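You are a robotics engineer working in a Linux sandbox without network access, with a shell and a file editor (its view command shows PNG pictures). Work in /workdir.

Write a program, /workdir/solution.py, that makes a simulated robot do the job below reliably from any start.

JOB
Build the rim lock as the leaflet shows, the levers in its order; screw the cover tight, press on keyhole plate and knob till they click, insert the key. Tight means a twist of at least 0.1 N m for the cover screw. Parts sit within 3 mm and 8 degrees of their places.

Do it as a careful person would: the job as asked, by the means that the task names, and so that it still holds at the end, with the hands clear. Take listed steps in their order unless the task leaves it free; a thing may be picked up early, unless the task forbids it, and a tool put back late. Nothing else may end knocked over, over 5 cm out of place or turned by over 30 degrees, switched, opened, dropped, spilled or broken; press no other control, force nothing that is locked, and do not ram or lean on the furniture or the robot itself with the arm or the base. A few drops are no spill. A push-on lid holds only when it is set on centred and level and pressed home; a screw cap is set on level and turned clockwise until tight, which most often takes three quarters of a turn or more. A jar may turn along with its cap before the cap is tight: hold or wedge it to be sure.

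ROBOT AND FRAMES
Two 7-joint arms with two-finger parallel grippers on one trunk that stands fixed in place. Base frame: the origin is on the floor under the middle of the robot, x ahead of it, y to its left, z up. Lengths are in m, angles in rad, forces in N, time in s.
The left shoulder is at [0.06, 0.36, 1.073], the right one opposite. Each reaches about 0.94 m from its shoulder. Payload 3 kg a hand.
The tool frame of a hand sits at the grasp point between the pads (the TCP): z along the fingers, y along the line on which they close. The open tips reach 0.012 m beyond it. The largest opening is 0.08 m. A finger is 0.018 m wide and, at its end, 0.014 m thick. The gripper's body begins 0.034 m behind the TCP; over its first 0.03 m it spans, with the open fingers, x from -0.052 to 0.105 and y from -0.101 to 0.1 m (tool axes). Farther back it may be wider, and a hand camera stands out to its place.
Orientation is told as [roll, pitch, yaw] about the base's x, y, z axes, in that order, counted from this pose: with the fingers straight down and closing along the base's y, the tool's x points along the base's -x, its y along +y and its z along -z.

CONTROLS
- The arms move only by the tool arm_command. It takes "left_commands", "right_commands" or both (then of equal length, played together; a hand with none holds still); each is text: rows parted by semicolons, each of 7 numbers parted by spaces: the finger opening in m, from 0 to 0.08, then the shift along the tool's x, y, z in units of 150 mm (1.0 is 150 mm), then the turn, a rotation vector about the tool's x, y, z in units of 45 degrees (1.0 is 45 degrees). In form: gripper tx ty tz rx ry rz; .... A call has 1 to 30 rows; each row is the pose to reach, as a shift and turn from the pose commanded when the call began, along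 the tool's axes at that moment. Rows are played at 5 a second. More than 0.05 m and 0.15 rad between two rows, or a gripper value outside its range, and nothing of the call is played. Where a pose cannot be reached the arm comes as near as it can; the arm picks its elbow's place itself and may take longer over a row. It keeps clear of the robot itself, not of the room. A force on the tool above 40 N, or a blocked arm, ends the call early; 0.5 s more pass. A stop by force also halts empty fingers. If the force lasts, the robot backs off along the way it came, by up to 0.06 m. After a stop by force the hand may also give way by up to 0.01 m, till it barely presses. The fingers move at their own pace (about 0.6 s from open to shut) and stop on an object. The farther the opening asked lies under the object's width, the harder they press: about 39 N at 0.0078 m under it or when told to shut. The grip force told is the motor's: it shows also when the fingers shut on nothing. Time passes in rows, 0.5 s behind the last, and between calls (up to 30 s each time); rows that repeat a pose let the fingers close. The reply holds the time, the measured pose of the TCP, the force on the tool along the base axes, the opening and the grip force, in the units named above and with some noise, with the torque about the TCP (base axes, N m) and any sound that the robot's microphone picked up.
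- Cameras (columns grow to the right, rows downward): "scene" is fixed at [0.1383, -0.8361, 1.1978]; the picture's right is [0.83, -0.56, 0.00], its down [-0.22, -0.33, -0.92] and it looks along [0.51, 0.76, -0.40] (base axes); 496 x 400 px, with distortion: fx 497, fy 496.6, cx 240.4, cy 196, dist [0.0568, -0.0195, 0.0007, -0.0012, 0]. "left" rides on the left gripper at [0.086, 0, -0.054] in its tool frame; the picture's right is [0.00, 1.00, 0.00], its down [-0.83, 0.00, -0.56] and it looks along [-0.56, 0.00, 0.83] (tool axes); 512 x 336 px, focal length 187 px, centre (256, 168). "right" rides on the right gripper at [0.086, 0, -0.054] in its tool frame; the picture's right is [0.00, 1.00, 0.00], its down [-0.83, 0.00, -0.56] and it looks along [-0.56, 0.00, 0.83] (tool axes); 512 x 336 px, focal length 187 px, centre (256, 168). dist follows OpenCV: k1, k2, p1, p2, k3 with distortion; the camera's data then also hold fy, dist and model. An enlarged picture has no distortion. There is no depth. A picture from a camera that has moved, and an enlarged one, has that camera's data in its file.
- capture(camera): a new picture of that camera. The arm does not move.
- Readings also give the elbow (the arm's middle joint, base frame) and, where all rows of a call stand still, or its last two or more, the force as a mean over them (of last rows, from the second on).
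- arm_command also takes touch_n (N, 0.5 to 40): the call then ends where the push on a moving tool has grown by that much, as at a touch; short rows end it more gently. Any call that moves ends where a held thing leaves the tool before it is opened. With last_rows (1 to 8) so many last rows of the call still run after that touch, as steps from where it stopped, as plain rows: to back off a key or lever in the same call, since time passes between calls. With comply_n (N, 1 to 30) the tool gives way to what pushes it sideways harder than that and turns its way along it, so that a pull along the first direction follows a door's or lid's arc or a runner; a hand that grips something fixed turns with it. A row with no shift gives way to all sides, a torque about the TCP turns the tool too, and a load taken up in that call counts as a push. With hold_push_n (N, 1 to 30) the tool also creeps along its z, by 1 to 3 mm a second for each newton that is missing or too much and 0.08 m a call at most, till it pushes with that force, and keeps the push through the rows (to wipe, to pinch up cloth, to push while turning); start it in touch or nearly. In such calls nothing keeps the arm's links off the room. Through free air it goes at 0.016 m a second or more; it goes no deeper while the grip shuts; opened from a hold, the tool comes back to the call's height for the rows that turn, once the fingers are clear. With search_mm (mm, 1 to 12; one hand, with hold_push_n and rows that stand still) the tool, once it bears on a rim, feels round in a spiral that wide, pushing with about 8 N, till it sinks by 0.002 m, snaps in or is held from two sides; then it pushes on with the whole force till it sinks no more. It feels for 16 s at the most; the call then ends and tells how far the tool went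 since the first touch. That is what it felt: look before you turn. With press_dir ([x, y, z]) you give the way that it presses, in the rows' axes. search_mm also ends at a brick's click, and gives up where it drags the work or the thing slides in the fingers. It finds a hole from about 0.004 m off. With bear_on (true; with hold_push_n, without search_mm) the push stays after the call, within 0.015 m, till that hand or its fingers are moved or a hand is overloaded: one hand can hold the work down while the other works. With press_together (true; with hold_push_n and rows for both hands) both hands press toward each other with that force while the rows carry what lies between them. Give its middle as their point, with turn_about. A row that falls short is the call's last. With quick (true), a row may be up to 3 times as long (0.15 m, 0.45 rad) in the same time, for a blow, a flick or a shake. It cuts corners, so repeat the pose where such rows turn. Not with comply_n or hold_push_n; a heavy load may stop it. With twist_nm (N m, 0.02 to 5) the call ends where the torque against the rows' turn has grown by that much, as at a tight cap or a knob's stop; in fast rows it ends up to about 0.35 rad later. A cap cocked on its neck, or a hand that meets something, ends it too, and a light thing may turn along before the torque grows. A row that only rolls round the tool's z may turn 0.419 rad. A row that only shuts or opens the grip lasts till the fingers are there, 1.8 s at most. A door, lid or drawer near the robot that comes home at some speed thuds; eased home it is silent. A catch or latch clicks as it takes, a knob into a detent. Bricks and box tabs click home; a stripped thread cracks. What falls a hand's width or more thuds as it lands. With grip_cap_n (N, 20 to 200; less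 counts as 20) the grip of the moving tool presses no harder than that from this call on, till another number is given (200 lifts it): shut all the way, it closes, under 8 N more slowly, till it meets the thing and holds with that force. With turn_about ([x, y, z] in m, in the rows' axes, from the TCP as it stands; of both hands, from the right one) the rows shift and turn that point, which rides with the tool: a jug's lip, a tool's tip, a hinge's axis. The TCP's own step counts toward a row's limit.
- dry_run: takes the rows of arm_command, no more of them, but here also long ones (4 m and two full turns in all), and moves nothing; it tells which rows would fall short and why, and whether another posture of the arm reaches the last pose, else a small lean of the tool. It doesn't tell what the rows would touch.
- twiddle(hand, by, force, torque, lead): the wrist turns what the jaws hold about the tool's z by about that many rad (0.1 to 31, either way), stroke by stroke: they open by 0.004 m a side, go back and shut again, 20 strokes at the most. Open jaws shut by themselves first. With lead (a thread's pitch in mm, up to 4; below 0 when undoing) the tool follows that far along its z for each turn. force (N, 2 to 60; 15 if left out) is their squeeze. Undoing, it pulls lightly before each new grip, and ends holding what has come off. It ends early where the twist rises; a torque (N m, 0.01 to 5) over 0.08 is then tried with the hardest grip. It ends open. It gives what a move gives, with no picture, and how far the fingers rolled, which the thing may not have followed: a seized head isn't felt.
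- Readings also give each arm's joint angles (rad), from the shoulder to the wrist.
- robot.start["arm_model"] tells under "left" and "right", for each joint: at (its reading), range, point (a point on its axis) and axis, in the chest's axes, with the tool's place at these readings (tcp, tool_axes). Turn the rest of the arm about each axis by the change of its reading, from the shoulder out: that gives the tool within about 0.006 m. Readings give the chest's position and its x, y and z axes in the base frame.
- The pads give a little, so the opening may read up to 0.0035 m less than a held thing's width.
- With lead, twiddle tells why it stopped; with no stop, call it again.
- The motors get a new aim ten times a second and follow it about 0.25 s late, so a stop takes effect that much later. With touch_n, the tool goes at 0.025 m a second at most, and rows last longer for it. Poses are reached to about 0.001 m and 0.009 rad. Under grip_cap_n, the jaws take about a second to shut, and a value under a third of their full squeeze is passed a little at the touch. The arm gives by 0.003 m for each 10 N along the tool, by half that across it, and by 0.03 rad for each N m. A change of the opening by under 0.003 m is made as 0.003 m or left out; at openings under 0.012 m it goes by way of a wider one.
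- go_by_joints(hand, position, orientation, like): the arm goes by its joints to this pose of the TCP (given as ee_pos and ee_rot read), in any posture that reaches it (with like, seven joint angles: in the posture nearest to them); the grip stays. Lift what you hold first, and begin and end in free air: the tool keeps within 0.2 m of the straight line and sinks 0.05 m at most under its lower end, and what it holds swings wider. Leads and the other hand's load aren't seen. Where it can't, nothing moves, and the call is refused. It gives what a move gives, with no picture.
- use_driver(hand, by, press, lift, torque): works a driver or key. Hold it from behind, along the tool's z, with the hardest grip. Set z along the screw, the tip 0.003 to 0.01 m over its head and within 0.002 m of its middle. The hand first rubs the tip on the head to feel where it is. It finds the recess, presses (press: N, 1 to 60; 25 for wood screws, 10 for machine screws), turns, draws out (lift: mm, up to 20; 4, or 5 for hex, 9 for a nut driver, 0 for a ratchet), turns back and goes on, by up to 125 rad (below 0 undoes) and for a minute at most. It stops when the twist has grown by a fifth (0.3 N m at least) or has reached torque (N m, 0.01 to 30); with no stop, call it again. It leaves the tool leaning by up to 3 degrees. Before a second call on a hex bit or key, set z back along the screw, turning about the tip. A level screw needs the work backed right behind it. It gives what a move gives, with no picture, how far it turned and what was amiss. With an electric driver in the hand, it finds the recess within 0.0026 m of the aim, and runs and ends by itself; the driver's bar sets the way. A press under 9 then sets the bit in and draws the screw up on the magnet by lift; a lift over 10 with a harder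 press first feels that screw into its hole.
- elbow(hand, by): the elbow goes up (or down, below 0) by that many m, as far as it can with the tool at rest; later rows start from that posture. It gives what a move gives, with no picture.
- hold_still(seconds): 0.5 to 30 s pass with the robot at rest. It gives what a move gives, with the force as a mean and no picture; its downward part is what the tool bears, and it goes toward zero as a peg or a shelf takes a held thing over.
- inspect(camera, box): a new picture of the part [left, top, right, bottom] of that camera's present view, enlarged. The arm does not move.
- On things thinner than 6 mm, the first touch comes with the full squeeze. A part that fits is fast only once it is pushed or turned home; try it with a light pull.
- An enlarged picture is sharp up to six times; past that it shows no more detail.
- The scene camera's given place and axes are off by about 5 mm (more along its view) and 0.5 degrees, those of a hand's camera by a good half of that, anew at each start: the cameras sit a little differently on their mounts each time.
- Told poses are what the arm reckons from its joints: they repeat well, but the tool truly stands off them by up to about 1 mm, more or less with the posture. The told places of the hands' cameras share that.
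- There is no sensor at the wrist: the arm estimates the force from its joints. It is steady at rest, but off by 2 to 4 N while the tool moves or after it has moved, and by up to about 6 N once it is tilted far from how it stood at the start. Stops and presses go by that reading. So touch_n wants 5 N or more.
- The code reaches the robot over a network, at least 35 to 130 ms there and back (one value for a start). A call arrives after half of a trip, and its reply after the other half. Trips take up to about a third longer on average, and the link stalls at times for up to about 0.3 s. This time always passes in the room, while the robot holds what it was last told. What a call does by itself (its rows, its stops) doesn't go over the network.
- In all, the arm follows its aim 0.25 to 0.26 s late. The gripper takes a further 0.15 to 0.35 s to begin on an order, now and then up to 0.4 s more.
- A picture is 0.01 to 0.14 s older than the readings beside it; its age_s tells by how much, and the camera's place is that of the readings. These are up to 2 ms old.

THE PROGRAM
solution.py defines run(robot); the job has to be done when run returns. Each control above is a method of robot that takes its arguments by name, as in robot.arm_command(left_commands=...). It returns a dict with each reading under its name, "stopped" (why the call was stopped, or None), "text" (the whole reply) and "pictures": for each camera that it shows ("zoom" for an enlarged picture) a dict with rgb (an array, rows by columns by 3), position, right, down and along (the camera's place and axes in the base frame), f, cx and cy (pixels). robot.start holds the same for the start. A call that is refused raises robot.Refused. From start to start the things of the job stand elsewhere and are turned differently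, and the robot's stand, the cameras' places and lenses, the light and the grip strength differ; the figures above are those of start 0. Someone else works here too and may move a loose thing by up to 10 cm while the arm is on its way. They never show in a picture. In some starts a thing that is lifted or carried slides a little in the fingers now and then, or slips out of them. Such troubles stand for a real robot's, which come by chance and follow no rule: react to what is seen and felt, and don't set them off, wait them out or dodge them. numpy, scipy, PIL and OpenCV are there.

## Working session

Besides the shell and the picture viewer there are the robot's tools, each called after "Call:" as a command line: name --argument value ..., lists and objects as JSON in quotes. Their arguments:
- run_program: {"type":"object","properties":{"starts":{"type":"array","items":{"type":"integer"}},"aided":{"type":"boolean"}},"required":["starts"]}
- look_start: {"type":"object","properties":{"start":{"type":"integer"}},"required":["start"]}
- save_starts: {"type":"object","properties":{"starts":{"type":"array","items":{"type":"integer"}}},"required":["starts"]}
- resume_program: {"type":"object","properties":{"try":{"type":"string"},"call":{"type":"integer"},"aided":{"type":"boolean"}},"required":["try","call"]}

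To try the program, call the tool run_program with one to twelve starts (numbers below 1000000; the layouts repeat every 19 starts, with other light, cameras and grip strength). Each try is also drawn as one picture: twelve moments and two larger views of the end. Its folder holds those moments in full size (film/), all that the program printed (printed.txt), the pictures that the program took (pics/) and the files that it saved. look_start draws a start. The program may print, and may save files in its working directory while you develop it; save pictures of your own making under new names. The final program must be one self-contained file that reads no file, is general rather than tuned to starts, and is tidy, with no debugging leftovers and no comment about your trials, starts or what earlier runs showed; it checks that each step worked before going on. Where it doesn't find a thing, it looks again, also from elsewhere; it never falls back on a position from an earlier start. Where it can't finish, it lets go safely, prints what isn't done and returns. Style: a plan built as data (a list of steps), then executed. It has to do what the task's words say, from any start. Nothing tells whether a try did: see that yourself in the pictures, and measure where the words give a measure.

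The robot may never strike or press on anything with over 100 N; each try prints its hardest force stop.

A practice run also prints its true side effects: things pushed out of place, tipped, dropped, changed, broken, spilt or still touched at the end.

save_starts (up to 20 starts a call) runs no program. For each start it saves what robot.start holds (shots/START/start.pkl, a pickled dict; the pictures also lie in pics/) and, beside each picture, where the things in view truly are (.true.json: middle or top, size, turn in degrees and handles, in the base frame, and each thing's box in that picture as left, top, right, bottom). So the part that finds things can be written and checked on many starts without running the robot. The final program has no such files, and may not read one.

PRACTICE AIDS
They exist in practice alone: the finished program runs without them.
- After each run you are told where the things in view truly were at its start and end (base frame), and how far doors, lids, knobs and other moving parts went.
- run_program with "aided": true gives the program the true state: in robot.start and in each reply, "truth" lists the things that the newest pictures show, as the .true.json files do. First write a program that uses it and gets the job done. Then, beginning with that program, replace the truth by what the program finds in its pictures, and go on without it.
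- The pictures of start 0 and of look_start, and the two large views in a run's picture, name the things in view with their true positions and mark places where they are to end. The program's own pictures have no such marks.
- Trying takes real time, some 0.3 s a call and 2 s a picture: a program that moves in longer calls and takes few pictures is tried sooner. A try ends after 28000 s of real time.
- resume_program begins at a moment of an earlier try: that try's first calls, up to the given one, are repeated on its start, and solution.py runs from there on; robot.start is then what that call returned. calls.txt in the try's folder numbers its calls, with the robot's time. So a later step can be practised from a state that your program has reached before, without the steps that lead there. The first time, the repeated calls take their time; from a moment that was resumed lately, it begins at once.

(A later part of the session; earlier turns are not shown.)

```bash
cd /workdir && wc -l src/*.py
```

```text
  253 src/a_geometry.py
  298 src/b_models.py
  236 src/c_vision.py
  187 src/d_arm.py
  187 src/e_bench.py
  202 src/f_lookout.py
  413 src/g_locksmith.py
   55 src/h_plan.py
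 1831 total
```

```bash
cd /workdir && cat src/a_geometry.py src/b_models.py
```

```text
from dataclasses import dataclass
from itertools import islice, permutations, product

import cv2
import numpy as np
from scipy.spatial import ConvexHull
from scipy.spatial.transform import Rotation

# ----------------------------------------------------------------------------
# Poses (4 x 4 matrices; lengths in mm, angles in degrees unless named otherwise)
# ----------------------------------------------------------------------------


def pose(position=(0, 0, 0), rotation=None):
    matrix = np.eye(4)
    matrix[:3, 3] = position
    if rotation is not None:
        matrix[:3, :3] = rotation
    return matrix


def shift(x=0.0, y=0.0, z=0.0):
    return pose((x, y, z))


def turn(axis, degrees):
    return pose(rotation=Rotation.from_euler(axis, degrees, degrees=True).as_matrix())


def flat(x, y, z, yaw=0.0):
    return shift(x, y, z) @ turn("z", yaw)


def lifted(matrix, height):
    return shift(z=height) @ matrix


def inverse(matrix):
    return np.linalg.inv(matrix)


def apply(matrix, points):
    return np.asarray(points, float) @ matrix[:3, :3].T + matrix[:3, 3]


def from_vector(vector):
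    """The pose of a shift (mm) and a rotation vector (rad)."""
    return pose(vector[:3], Rotation.from_rotvec(vector[3:]).as_matrix())


def to_vector(matrix):
    return np.r_[matrix[:3, 3], Rotation.from_matrix(matrix[:3, :3]).as_rotvec()]


def yaw_of(matrix):
    return np.degrees(np.arctan2(matrix[1, 0], matrix[0, 0]))


def tilt_of(matrix):
    return np.degrees(np.arccos(np.clip(matrix[2, 2], -1, 1)))


def apart(first, second):
    """The level distance between the origins of two poses."""
    return np.linalg.norm((first - second)[:2, 3])


def wrap(degrees, period=360.0):
    return (degrees + period / 2) % period - period / 2


def upright(tool):
    """The tool's pose with its lean taken out, so that it points straight down."""
    axis = np.cross(tool[:3, 2], (0, 0, -1))
    angle = np.arccos(np.clip(-tool[2, 2], -1, 1))
    return pose(tool[:3, 3], Rotation.from_rotvec(angle * unit(axis)).as_matrix() @ tool[:3, :3])


def unit(vectors):
    return vectors / np.maximum(np.linalg.norm(vectors, axis=-1, keepdims=True), 1e-9)


# ----------------------------------------------------------------------------
# Shapes: unions of convex solids, with lines drawn on their faces
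# ----------------------------------------------------------------------------


def at_height(outline, z):
    return np.c_[np.asarray(outline, float), np.full(len(outline), float(z))]


def rectangle(x0, x1, y0, y1):
    return np.array([(x0, y0), (x1, y0), (x1, y1), (x0, y1)], float)


def arc(x, y, radius, start=0.0, end=360.0, count=24):
    angles = np.radians(np.linspace(start, end, count, endpoint=abs(end - start) < 360))
    return np.c_[x + radius * np.cos(angles), y + radius * np.sin(angles)]


def prism(outline, z0, z1):
    return np.vstack([at_height(outline, z0), at_height(outline, z1)])


def box(x0, x1, y0, y1, z0, z1):
    return prism(rectangle(x0, x1, y0, y1), z0, z1)


def lathe(x, y, profile, count=24):
    """An upright round solid from (radius, height) pairs."""
    return np.vstack([at_height(arc(x, y, radius, count=count), z) for radius, z in profile])


def rounded(x0, x1, y0, y1, radius, count=6):
    return np.vstack([arc(x1 - radius, y1 - radius, radius, 0, 90, count),
                      arc(x0 + radius, y1 - radius, radius, 90, 180, count),
                      arc(x0 + radius, y0 + radius, radius, 180, 270, count),
                      arc(x1 - radius, y0 + radius, radius, 270, 360, count)])


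def soft_box(x0, x1, y0, y1, z0, z1, radius):
    """A box with all edges rounded."""
    rings = []
    for angle in np.radians([0, 30, 60, 90]):
        inset, rise = radius * (1 - np.cos(angle)), radius * np.sin(angle)
        outline = rounded(x0 + inset, x1 - inset, y0 + inset, y1 - inset, radius - inset, 4)
        rings.append(prism(outline, z0 + radius - rise, z1 - radius + rise))
    return np.vstack(rings)


def loop(points, facing=(0.0, 0.0, 1.0)):
    """A closed line on a face: its points, and the way the face looks at each."""
    points = np.vstack([points, points[0]])
    return points, np.tile(facing, (len(points), 1))


def opening(outline, z0, z1):
    """The two rims of a hole through a plate."""
    return [loop(at_height(outline, z1)), loop(at_height(outline, z0), (0.0, 0.0, -1.0))]


class Shape:
    """Convex solids that show edges, lines on their faces, and solids that only hide."""

    CREASE = np.cos(np.radians(50))

    def __init__(self, solids=(), lines=(), blanks=(), spacing=1.0):
        self.makings, self.volumes = (solids, lines, blanks), [*solids, *blanks]
        self.planes, self.bounds = [], []
        edges, offset = [], 0
        for index, corners in enumerate(self.volumes):
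            hull = ConvexHull(corners)
            self.planes.append(np.unique(hull.equations.round(5), axis=0))
            middle = (corners.min(0) + corners.max(0)) / 2
            self.bounds.append((middle, np.linalg.norm(corners - middle, axis=1).max()))
            if index < len(solids):
                edges += self._hull_edges(hull, offset)
                offset += len(corners)
        for points, facing in lines:
            edges += [(offset + i, offset + i + 1, facing[i], facing[i], True)
                      for i in range(len(points) - 1)]
            offset += len(points)
        corners = np.vstack([*solids, *(points for points, _ in lines), *blanks])
        self.middle = (corners.min(0) + corners.max(0)) / 2
        self.radius = np.linalg.norm(corners - self.middle, axis=1).max()
        self.corners = corners[ConvexHull(corners).vertices]
        self._sample(corners, edges, spacing)

    @classmethod
    def joined(cls, placed, spacing=1.0):
        """One shape from several (shape, pose) pairs."""
        solids, lines, blanks = [], [], []
        for shape, place in placed:
            solids += [apply(place, solid) for solid in shape.makings[0]]
            lines += [(apply(place, points), facing @ place[:3, :3].T) for points, facing in shape.makings[1]]
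            blanks += [apply(place, blank) for blank in shape.makings[2]]
        return cls(solids, lines, blanks, spacing)

    def _hull_edges(self, hull, offset):
        edges = []
        for face, (triangle, neighbours) in enumerate(zip(hull.simplices, hull.neighbors)):
            for k, other in enumerate(neighbours):
                left, right = hull.equations[face, :3], hull.equations[other, :3]
                if face < other and left @ right < 0.9995:
                    edges.append((offset + triangle[k - 1], offset + triangle[k - 2],
                                  left, right, left @ right < self.CREASE))
        return edges

    def _sample(self, corners, edges, spacing):
        rows = []
        for a, b, left, right, crease in edges:
            length = np.linalg.norm(corners[a] - corners[b])
            count = int(np.clip(round(length / spacing), 1, 12 + length / (4 * spacing)))
            rows += [(a, b, (i + 0.5) / count, crease, *left, *right) for i in range(count)]
        rows = np.array(rows, float).reshape(-1, 10)
        first, second = (corners[rows[:, i].astype(int)] for i in (0, 1))
        points = first + rows[:, 2:3] * (second - first)
        real = ~self.contains(points, -0.08)
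        for face, other in ((rows[:, 4:7], rows[:, 7:10]), (rows[:, 7:10], rows[:, 4:7])):
            beyond = points + 0.2 * unit(other - (other * face).sum(1, keepdims=True) * face)
            goes_on = self.contains(beyond - 0.03 * face) & ~self.contains(beyond + 0.03 * face)
            real &= ~(goes_on & ((other * face).sum(1) < self.CREASE))
        rows = rows[real]
        self.points, self.tangents = points[real], unit(second - first)[real]
        self.crease, self.left, self.right = rows[:, 3] > 0, rows[:, 4:7], rows[:, 7:10]

    def contains(self, points, margin=0.0):
        inside = np.zeros(len(points), bool)
        for planes, (middle, radius) in zip(self.planes, self.bounds):
            near = np.flatnonzero(((points - middle) ** 2).sum(1) < (radius + 2 * abs(margin)) ** 2)
            if len(near):
                inside[near] |= (points[near] @ planes[:, :3].T + planes[:, 3]).max(1) < margin
        return inside

    def hides(self, points, eye, margin=-0.08):
        """Which of the points lie behind this shape, seen from the eye (all in its frame)."""
        hidden = np.zeros(len(points), bool)
        rays = eye - points
        lengths = np.maximum((rays ** 2).sum(1), 1e-9)

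        def passes(middle, radius):
            nearest = np.clip(((middle - points) * rays).sum(1) / lengths, 0, 1)
            miss = points + nearest[:, None] * rays - middle
            return (miss ** 2).sum(1) < (radius + abs(margin)) ** 2

        if not passes(self.middle, self.radius).any():
            return hidden
        for planes, bound in zip(self.planes, self.bounds):
            near = np.flatnonzero(passes(*bound) & ~hidden)
            if not len(near):
                continue
            height = points[near] @ planes[:, :3].T + planes[:, 3] - margin
            rate = rays[near] @ planes[:, :3].T
            rate[np.abs(rate) < 1e-9] = 1e-9
            crossing = -height / rate
            enter = np.where(rate < 0, crossing, 0).max(1, initial=0)
            leave = np.where(rate > 0, crossing, 1).min(1, initial=1)
            hidden[near] = enter < leave
        return hidden

    def seen_from(self, eye):
        """Indices of the edge points that show from the eye (in this shape's frame)."""
        sight = eye - self.points
        left, right = (sight * self.left).sum(1) > 0, (sight * self.right).sum(1) > 0
        shown = np.flatnonzero((left != right) | (self.crease & left))
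        return shown[~self.hides(self.points[shown], eye)]

    def skin(self, spacing):
        """Points on the edges and just under the faces."""
        low, high = self.corners.min(0), self.corners.max(0)
        axes = [np.linspace(a, b, int((b - a) / spacing) + 2) for a, b in zip(low, high)]
        points = np.stack(np.meshgrid(*axes), -1).reshape(-1, 3)
        return np.vstack([self.points, points[self.contains(points, 0.01) & ~self.contains(points, -0.9 * spacing)]])
from a_geometry import *

# ----------------------------------------------------------------------------
# The hand
# ----------------------------------------------------------------------------

DOWN = pose(rotation=np.diag([-1.0, 1.0, -1.0]))
MOUNT = shift(86.1, 0, -53.6) @ turn("y", -34.21) @ turn("z", 90)
TIP_REACH, TIP_HALF, TIP_RADIUS = 12.2, 8.8, 4.45


def make_finger():
    """A finger in the tool's axes; y counts outward from its pad, which has crossed grooves."""
    def slab(outline, y, side):
        return np.c_[side * outline[:, 0], np.full(len(outline), y), outline[:, 1]]

    def tip(x, z):
        corner = arc(TIP_HALF - TIP_RADIUS, TIP_REACH - TIP_RADIUS, TIP_RADIUS, 0, 90, 5)
        return np.vstack([[(x, z), (TIP_HALF, z)], corner, [(x, TIP_REACH)]])

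    solids = []
    for side in (-1, 1):
        solids.append(np.vstack([slab(tip(2.16, 5.68), 0.06, side), slab(tip(0, 3.52), 1.6, side)]))
        solids.append(np.vstack([slab(rectangle(2.16, TIP_HALF, -5.33, 1.36), 0.06, side),
                                 slab(rectangle(0, TIP_HALF, -5.33, 3.52), 1.6, side)]))
    for z, depths in ((-5.33, (1.6, 9.65)), (-5.82, (9.65, 14.45))):
        solids.append(np.vstack([slab(tip(0, z), y, side) for y in depths for side in (-1, 1)]))
    solids.append(np.vstack([at_height(rectangle(-9.06, 9.06, 8.16, 15.62), -5.82),
                             at_height(rectangle(-10.46, 10.46, 18.52, 26.4), -24)]))
    return Shape(solids)


def make_palm():
    """The gripper's body with the box on its back, the camera on its stalk, and the wrist."""
    def across(outline, half):
        return np.array([(x, y, z) for x, z in outline for y in (-half, half)], float)

    body = [box(-18, 18, -95, 95, -40, -34), box(-21, 21, -101, 101, -60, -40), box(-32, 32, -104, 104, -105, -90)]
    return Shape([np.vstack(body), box(-52, -20, -17, 17, -86, -44), lathe(0, 0, [(50, -150), (50, -100)]),
                  across([(92, -45), (73, -59), (92, -84), (111, -70)], 14),
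                  across([(80, -62), (85, -75), (30, -105), (25, -92)], 8)], spacing=2.0)


FINGER = make_finger()
PALM = make_palm()
FINGER_SKIN = Shape([box(-TIP_HALF, TIP_HALF, 0, 14.45, -5.8, TIP_REACH), FINGER.volumes[-1]]).skin(1.6)
PALM_SKIN = PALM.skin(4.0)


def fingers_at(tool, width):
    return [(FINGER, tool @ turn("z", side) @ shift(y=width / 2)) for side in (0, 180)]


def finger_points(width):
    return np.vstack([apply(place, FINGER_SKIN) for _, place in fingers_at(np.eye(4), width)])


# ----------------------------------------------------------------------------
# The lock's parts and what they lie on; each has its origin in its underside
# ----------------------------------------------------------------------------

TABLE = 740.0
FLOOR, RIM, LID = 3.0, 24.0, 27.0
PIVOT, HUB, KEYWAY = (-22, -14), (-50, 38), (10, -38)
SCREW_POSTS = ((52, -41), (-62, -40))


def pin(x, y, radius, z0, z1, taper=1.8):
    return lathe(x, y, [(radius, z0), (radius, z1 - taper), (radius - taper / 2.1, z1)], 16)


def keyhole(x, y):
    return np.vstack([arc(x, y, 3.55, -55, 235, 16), [(x - 2.05, y - 13), (x + 2.05, y - 13)]])


def make_case():
    walls = [(-78, -75, -56, 56), (-75, 75, -56, -53), (-75, 21.4, 53, 56), (30.6, 75, 53, 56),
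             (75, 78, -56, -26.6), (75, 78, -1.4, 11.4), (75, 78, 32.6, 56)]
    solids = [box(-78, 78, -56, 56, 0, FLOOR), box(21.4, 30.6, 53, 56, FLOOR, 8),
              box(-45, -42, 16, 28, FLOOR, 10)]
    solids += [box(*wall, FLOOR, RIM) for wall in walls]
    solids += [pin(*at, 2.8, FLOOR, 30, 2.0) for at in (PIVOT, (62, 44))]
    solids += [pin(14, y, 2, FLOOR, 12) for y in (15.5, 28.5)]
    solids += [pin(*arc(*HUB, 11.4, angle, angle, 1)[0], 2, FLOOR, 9) for angle in (45, 135, 215, 325)]
    solids += [lathe(*at, [(6.5, FLOOR), (6.5, RIM)]) for at in SCREW_POSTS]
    solids += [box(x - 1.4, x + 1.4, y - 1.2, y + 1.2, FLOOR, 8)
               for x in (-39.5, -17.5) for y in (16.25, 27.75)]
    holes = [(arc(*at, 2.5), RIM) for at in SCREW_POSTS] + [(arc(*KEYWAY, 3.5), FLOOR)]
    return Shape(solids, [loop(at_height(*hole)) for hole in holes], spacing=1.5)


def make_follower():
    return Shape([lathe(0, 0, [(9, 0), (9, 20)]), box(-4, 4, -20, -7, 0, 8), pin(0, -16, 2, 8, 17)],
                 opening(rectangle(-4.3, 4.3, -4.3, 4.3), 0, 20))


def make_latch():
    head = [(50, -10), (80, -10), (89, 7), (89, 10), (50, 10)]
    return Shape([box(-14, 50, -4, 4, 0, 8), prism(head, 0, 19), box(69.6, 74.4, 10, 14.8, 0, 19),
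                  pin(-8, 0, 2, 8, 17)])


def make_snib():
    return Shape([box(-8, 8, -10, -2, 0, 19.8), box(-4.2, 4.2, -2, 2, 6, 19.8),
                  soft_box(-8.2, 8.2, 2, 10, 0, 20, 1.8)])


def make_spring():
    """A coil along x. Only its two end turns are drawn, since all the others look alike."""
    def wire(first, flank):
        turns = np.linspace(first, first + 1, 25)
        along = np.interp(turns, (0, 0.75, 9.25, 10), (-13, -12.3, 12.3, 13)) + flank
        outward = np.c_[0 * turns, np.sin(2 * np.pi * turns), -np.cos(2 * np.pi * turns)]
        return np.outer(along, (1, 0, 0)) + 3.8 * outward + (0, 0, 4), outward

    core = apply(shift(z=4) @ turn("y", 90), lathe(0, 0, [(3.3, -12.3), (3.3, 12.3)], 12))
    return Shape(lines=[wire(first, flank) for first in (0, 9) for flank in (-0.42, 0.42)], blanks=[core])


def make_bolt():
    return Shape([box(-42, 48, -9, 9, 0, 3), box(48, 78, -12, 12, 0, 20), pin(14, 0, 2.15, 3, 20)],
                 opening(rectangle(-38, -18.9, -3.1, 3.1), 0, 3))


def make_link():
    return Shape([prism(np.vstack([arc(21, 0, 6, -90, 90, 9), arc(-21, 0, 6, 90, 270, 9)]), 0, 4)],
                 opening(arc(21, 0, 2.5, count=16), 0, 4) + opening(arc(-21, 0, 2.5, count=16), 0, 4))


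def make_lever():
    heel = np.vstack([arc(0, 0, 8, 108, 252, 9), [(14, -13), (25, -13), (25, 13), (14, 13)]])
    toe = [(39, -13), (52, -13), (62, -8.5), (62, 9), (57, 13), (39, 13)]
    holes = (arc(0, 0, 3.1, count=16), rectangle(33.3, 38.7, -3.1, 3.1), rectangle(47.1, 53, -3.1, 3.1))
    return Shape([prism(heel, 0, 3), box(25, 39, -10, 13, 0, 3), prism(toe, 0, 3)],
                 [rim for hole in holes for rim in opening(hole, 0, 3)]
                 + [loop(at_height([(6, -9.7), (6, 9.7)], 3)), loop(at_height([(25, -13), (25, 13)], 3))])


def make_cover():
    holes = [arc(*at, 3.3) for at in (PIVOT, (62, 44), *SCREW_POSTS)] + [arc(*HUB, 6.55), keyhole(*KEYWAY)]
    return Shape([prism(rounded(-78, 78, -56, 56, 1.5, 3), 0, 3), soft_box(-14, 34, -3.4, 10.1, 1, 13.4, 2)]
                 + [pin(KEYWAY[0] + x, KEYWAY[1], 1.5, 3, 6.5, 1.2) for x in (-9, 9)],
                 [rim for hole in holes for rim in opening(hole, 0, 3)], spacing=1.5)


def make_screw():
    return Shape([lathe(0, 0, [(2.3, 0), (2.95, 0.7), (2.95, 11)]), lathe(0, 0, [(5.5, 11), (5.5, 13.7), (4.5, 15)])],
                 [loop(at_height(arc(0, 0, 3.1), 15))], spacing=0.7)


def make_plate():
    holes = (keyhole(0, 0), arc(-9, 0, 1.95, count=12), arc(9, 0, 1.95, count=12))
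    return Shape([prism(rounded(-14, 14, -17, 11, 8), 0, 6)],
                 [rim for hole in holes for rim in opening(hole, 0, 6)])


def make_rose():
    return Shape([lathe(0, 0, [(17, 0), (17, 6.2), (14.5, 8.2), (10, 9)], 32)], opening(arc(0, 0, 6.15), 0, 9))


def make_key():
    def standing(outline, x):
        return np.c_[np.full(len(outline), x), outline]

    bow = np.vstack([standing(arc(0, 63, 13), x) for x in (-2.25, 2.25)])
    return Shape([lathe(0, 0, [(2.85, 0), (2.85, 52)], 16), bow, box(-1.5, 1.5, -11.7, -2, 5, 19.8)],
                 [loop(standing(arc(0, 64, 7), 2.25 * side), (side, 0.0, 0.0)) for side in (-1, 1)])


def make_knob():
    angles = np.radians([-70, -55, -40, -27, -13, 0, 13, 27, 40, 55, 70, 85])
    radii = 23 * np.cos(angles) ** np.where(angles > 0, 0.83, 0.97)
    heights = 30 + np.where(angles > 0, 14.3, 13.5) * np.sin(angles)
    return Shape([lathe(0, 0, [(9.25, 0), (9.25, 18)]), lathe(0, 0, zip(radii, heights), 32)], spacing=2.0)


def make_rack():
    solids = [box(-55, 55, -218.5, 71, 0, 8), box(-50, 50, -140, -104, 8, 30), box(-50, 50, -194, -170, 8, 20)]
    cradle = [box(x - 28, x - 24, y + 42.4, y + 45.6, 8, 20) for x in (-10, 10) for y in (-6.1, 6.1)]
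    return Shape(solids, blanks=cradle, spacing=2.0)


def make_screwdriver():
    def round_bar(profile):
        return apply(shift(-90, 0, 14.5) @ turn("y", 90), lathe(0, 0, profile, 16))

    return Shape([round_bar([(7, 1), (13, 5), (16.5, 14), (16.5, 58), (12, 85)]),
                  round_bar([(12, 85), (13, 98), (10, 105), (5, 107)]),
                  round_bar([(2.8, 107), (2.8, 194), (1, 198)])], spacing=2.0)


LEANING = turn("y", 30) @ turn("z", -90) @ turn("x", 90)
LEVER_ICONS = ((120, 257, 0), (187, 257, 0), (-147.7, 169.3, 0), (-80.7, 169.3, 0), (-13.7, 169.3, 0))


def make_leaflet():
    """The sheet as it leans; LEANING maps its face (x to the right, y upward) to its foot."""
    strips = [apply(LEANING, box(-210, 210, y, y + 9, -4, -0.2)) for y in range(-4, 297, 9)]
    frames = [rectangle(-210, 210, -4.5, 297), rectangle(-201, 201, 3.7, 265.7), rectangle(-201, 201, 90.5, 178.5),
              rectangle(-134, 134, 90.5, 265.7), rectangle(-67, 67, 3.7, 265.7)]
    lines = [loop(apply(LEANING, at_height(frame, 0)), LEANING[:3, 2]) for frame in frames]
    return Shape(lines=lines, blanks=strips, spacing=3.0)


@dataclass
class Grip:
    """Where the pads go, in the part's frame.

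    They close along the direction `across` (degrees), reach down to the height `tips` and are
    centred on (x, y) at the height `level`. The hand may lean by `least` to `most` degrees.
    """
    x: float
    y: float
    across: float
    width: float
    tips: float
    level: float
    most: int = 21
    least: int = 0
    round: bool = False

    def leans(self):
        return [lean for lean in range(-self.most, self.most + 1, 3) if abs(lean) >= self.least]

    def tool(self, flip, lean):
        """The tool's pose in the part's frame; it leans about the closing direction, camera up."""
        angle, depth = np.radians(max(abs(lean), 1e-6)), self.level - self.tips
        chord = min(2 * TIP_HALF / np.cos(angle), 2 * depth / np.sin(2 * angle))
        side = 1 if lean >= 0 else -1
        corner = side * (chord / 2 - depth * np.tan(angle))
        return (flat(self.x, self.y, self.tips, self.across - 90 + flip) @ DOWN
                @ shift(x=-corner) @ turn("y", lean) @ shift(side * TIP_HALF, 0, -TIP_REACH))


@dataclass
class Kind:
    """A kind of thing, carried by its `grips` and slid by its `handles`.

    It looks alike every `period` degrees of yaw (0: at any yaw).
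    """
    shape: Shape
    period: float = 360.0
    grips: tuple = ()
    handles: tuple = ()
    shows_yaw: bool = True

    def height(self):
        return self.shape.corners[:, 2].max()

    def alike(self, place):
        """All the poses that are the same as this one."""
        return [place @ turn("z", yaw) for yaw in np.arange(0, 360, self.period or 15)]

    def nearest(self, place, other):
        """Of the poses that are the same as this one, the one that is turned most like the other."""
        angle = yaw_of(inverse(place) @ other)
        return place @ turn("z", self.period * round(angle / self.period) if self.period else angle)


def round_pin(x, width, tips, level):
    return tuple(Grip(x, 0, across, width, tips, level, 33, round=True) for across in range(0, 180, 15))


LEVER_COLOURS = ("red", "yellow", "green", "blue", "white")
LEVER = Kind(make_lever(), 360, (Grip(20, 0, 90, 26, 0.6, 3, 6),))
SCREW = Kind(make_screw(), 0, (Grip(0, 0, 0, 11, 11.4, 14, 9, round=True),), shows_yaw=False)
KINDS = {
    "case": Kind(make_case(), handles=tuple(Grip(x, -54.5, 90, 3, 12, 20) for x in (12, -8, -28))),
    "follower": Kind(make_follower(), 360, (Grip(0, 0, 0, 18, 9, 16, round=True),)),
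    "latch": Kind(make_latch(), 360, (Grip(69.5, 3.5, 0, 39, 9, 16),),
                  (Grip(69.5, 0, 0, 39, 4, 14, 33), *round_pin(-8, 4, 8.7, 16))),
    "snib": Kind(make_snib(), 360, (Grip(0, 0, 90, 20, 10, 16),)),
    "spring": Kind(make_spring(), 180, (Grip(0, 0, 90, 8, 1.5, 5.3, 18, 18),)),
    "bolt": Kind(make_bolt(), 360, (Grip(63, 0, 0, 30, 6, 15),), round_pin(14, 4.3, 4.5, 15)),
    "link": Kind(make_link(), 180, (Grip(0, 0, 90, 12, -1.5, 3, 9), Grip(0, 0, 90, 12, 0.6, 4, 9))),
    **{f"{colour} lever": LEVER for colour in LEVER_COLOURS},
    "cover": Kind(make_cover(), 360, (Grip(0, 3.35, 90, 13.5, 4, 10), Grip(10, 3.35, 0, 48, 4, 10))),
    "first screw": SCREW,
    "second screw": SCREW,
    "spindle": Kind(Shape([soft_box(-4, 4, -4, 4, 0, 50, 0.6)]), 90, (Grip(0, 0, 0, 8, 36, 43),)),
    "keyhole plate": Kind(make_plate(), 360, (Grip(0, 0, 0, 28, 1.2, 5, 12), Grip(0, -3, 90, 28, 1.2, 5, 12))),
    "rose": Kind(make_rose(), 0, (Grip(0, 0, 0, 34, 0.8, 5, 12, round=True),), shows_yaw=False),
    "key": Kind(make_key(), 360, (Grip(0, 0, 0, 4.5, 54, 63),)),
    "knob": Kind(make_knob(), 90, (Grip(0, 0, 0, 46, 21.3, 30, round=True),), shows_yaw=False),
    "rack": Kind(make_rack(), handles=(Grip(0, -182, 90, 24, 11, 17),)),
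    "tray": Kind(Shape([box(-102, 102, -85, 85, 0, 8)], spacing=2.0), 180),
    "mat": Kind(Shape([box(-104, 104, -81, 81, 0, 3)], spacing=2.0), 180),
    "screwdriver": Kind(make_screwdriver()),
    "leaflet": Kind(make_leaflet()),
}
CLOSED_CASE = Kind(Shape.joined([(KINDS["case"].shape, shift()), (KINDS["cover"].shape, shift(z=RIM))], 2.0))

RACK_PLACES = {
    "knob": flat(-30, -54, 8), "link": flat(0, 0, 16), "keyhole plate": flat(34, -50.8, 16),
    "snib": flat(30, 44.2, 8), "spring": flat(-26, 44, 15), "spindle": flat(-36.4, -122, 8),
    "key": flat(36, -117.8, 8) @ turn("x", 3),
    "first screw": flat(36, -182, 9), "second screw": flat(-36, -182, 9),
}
```

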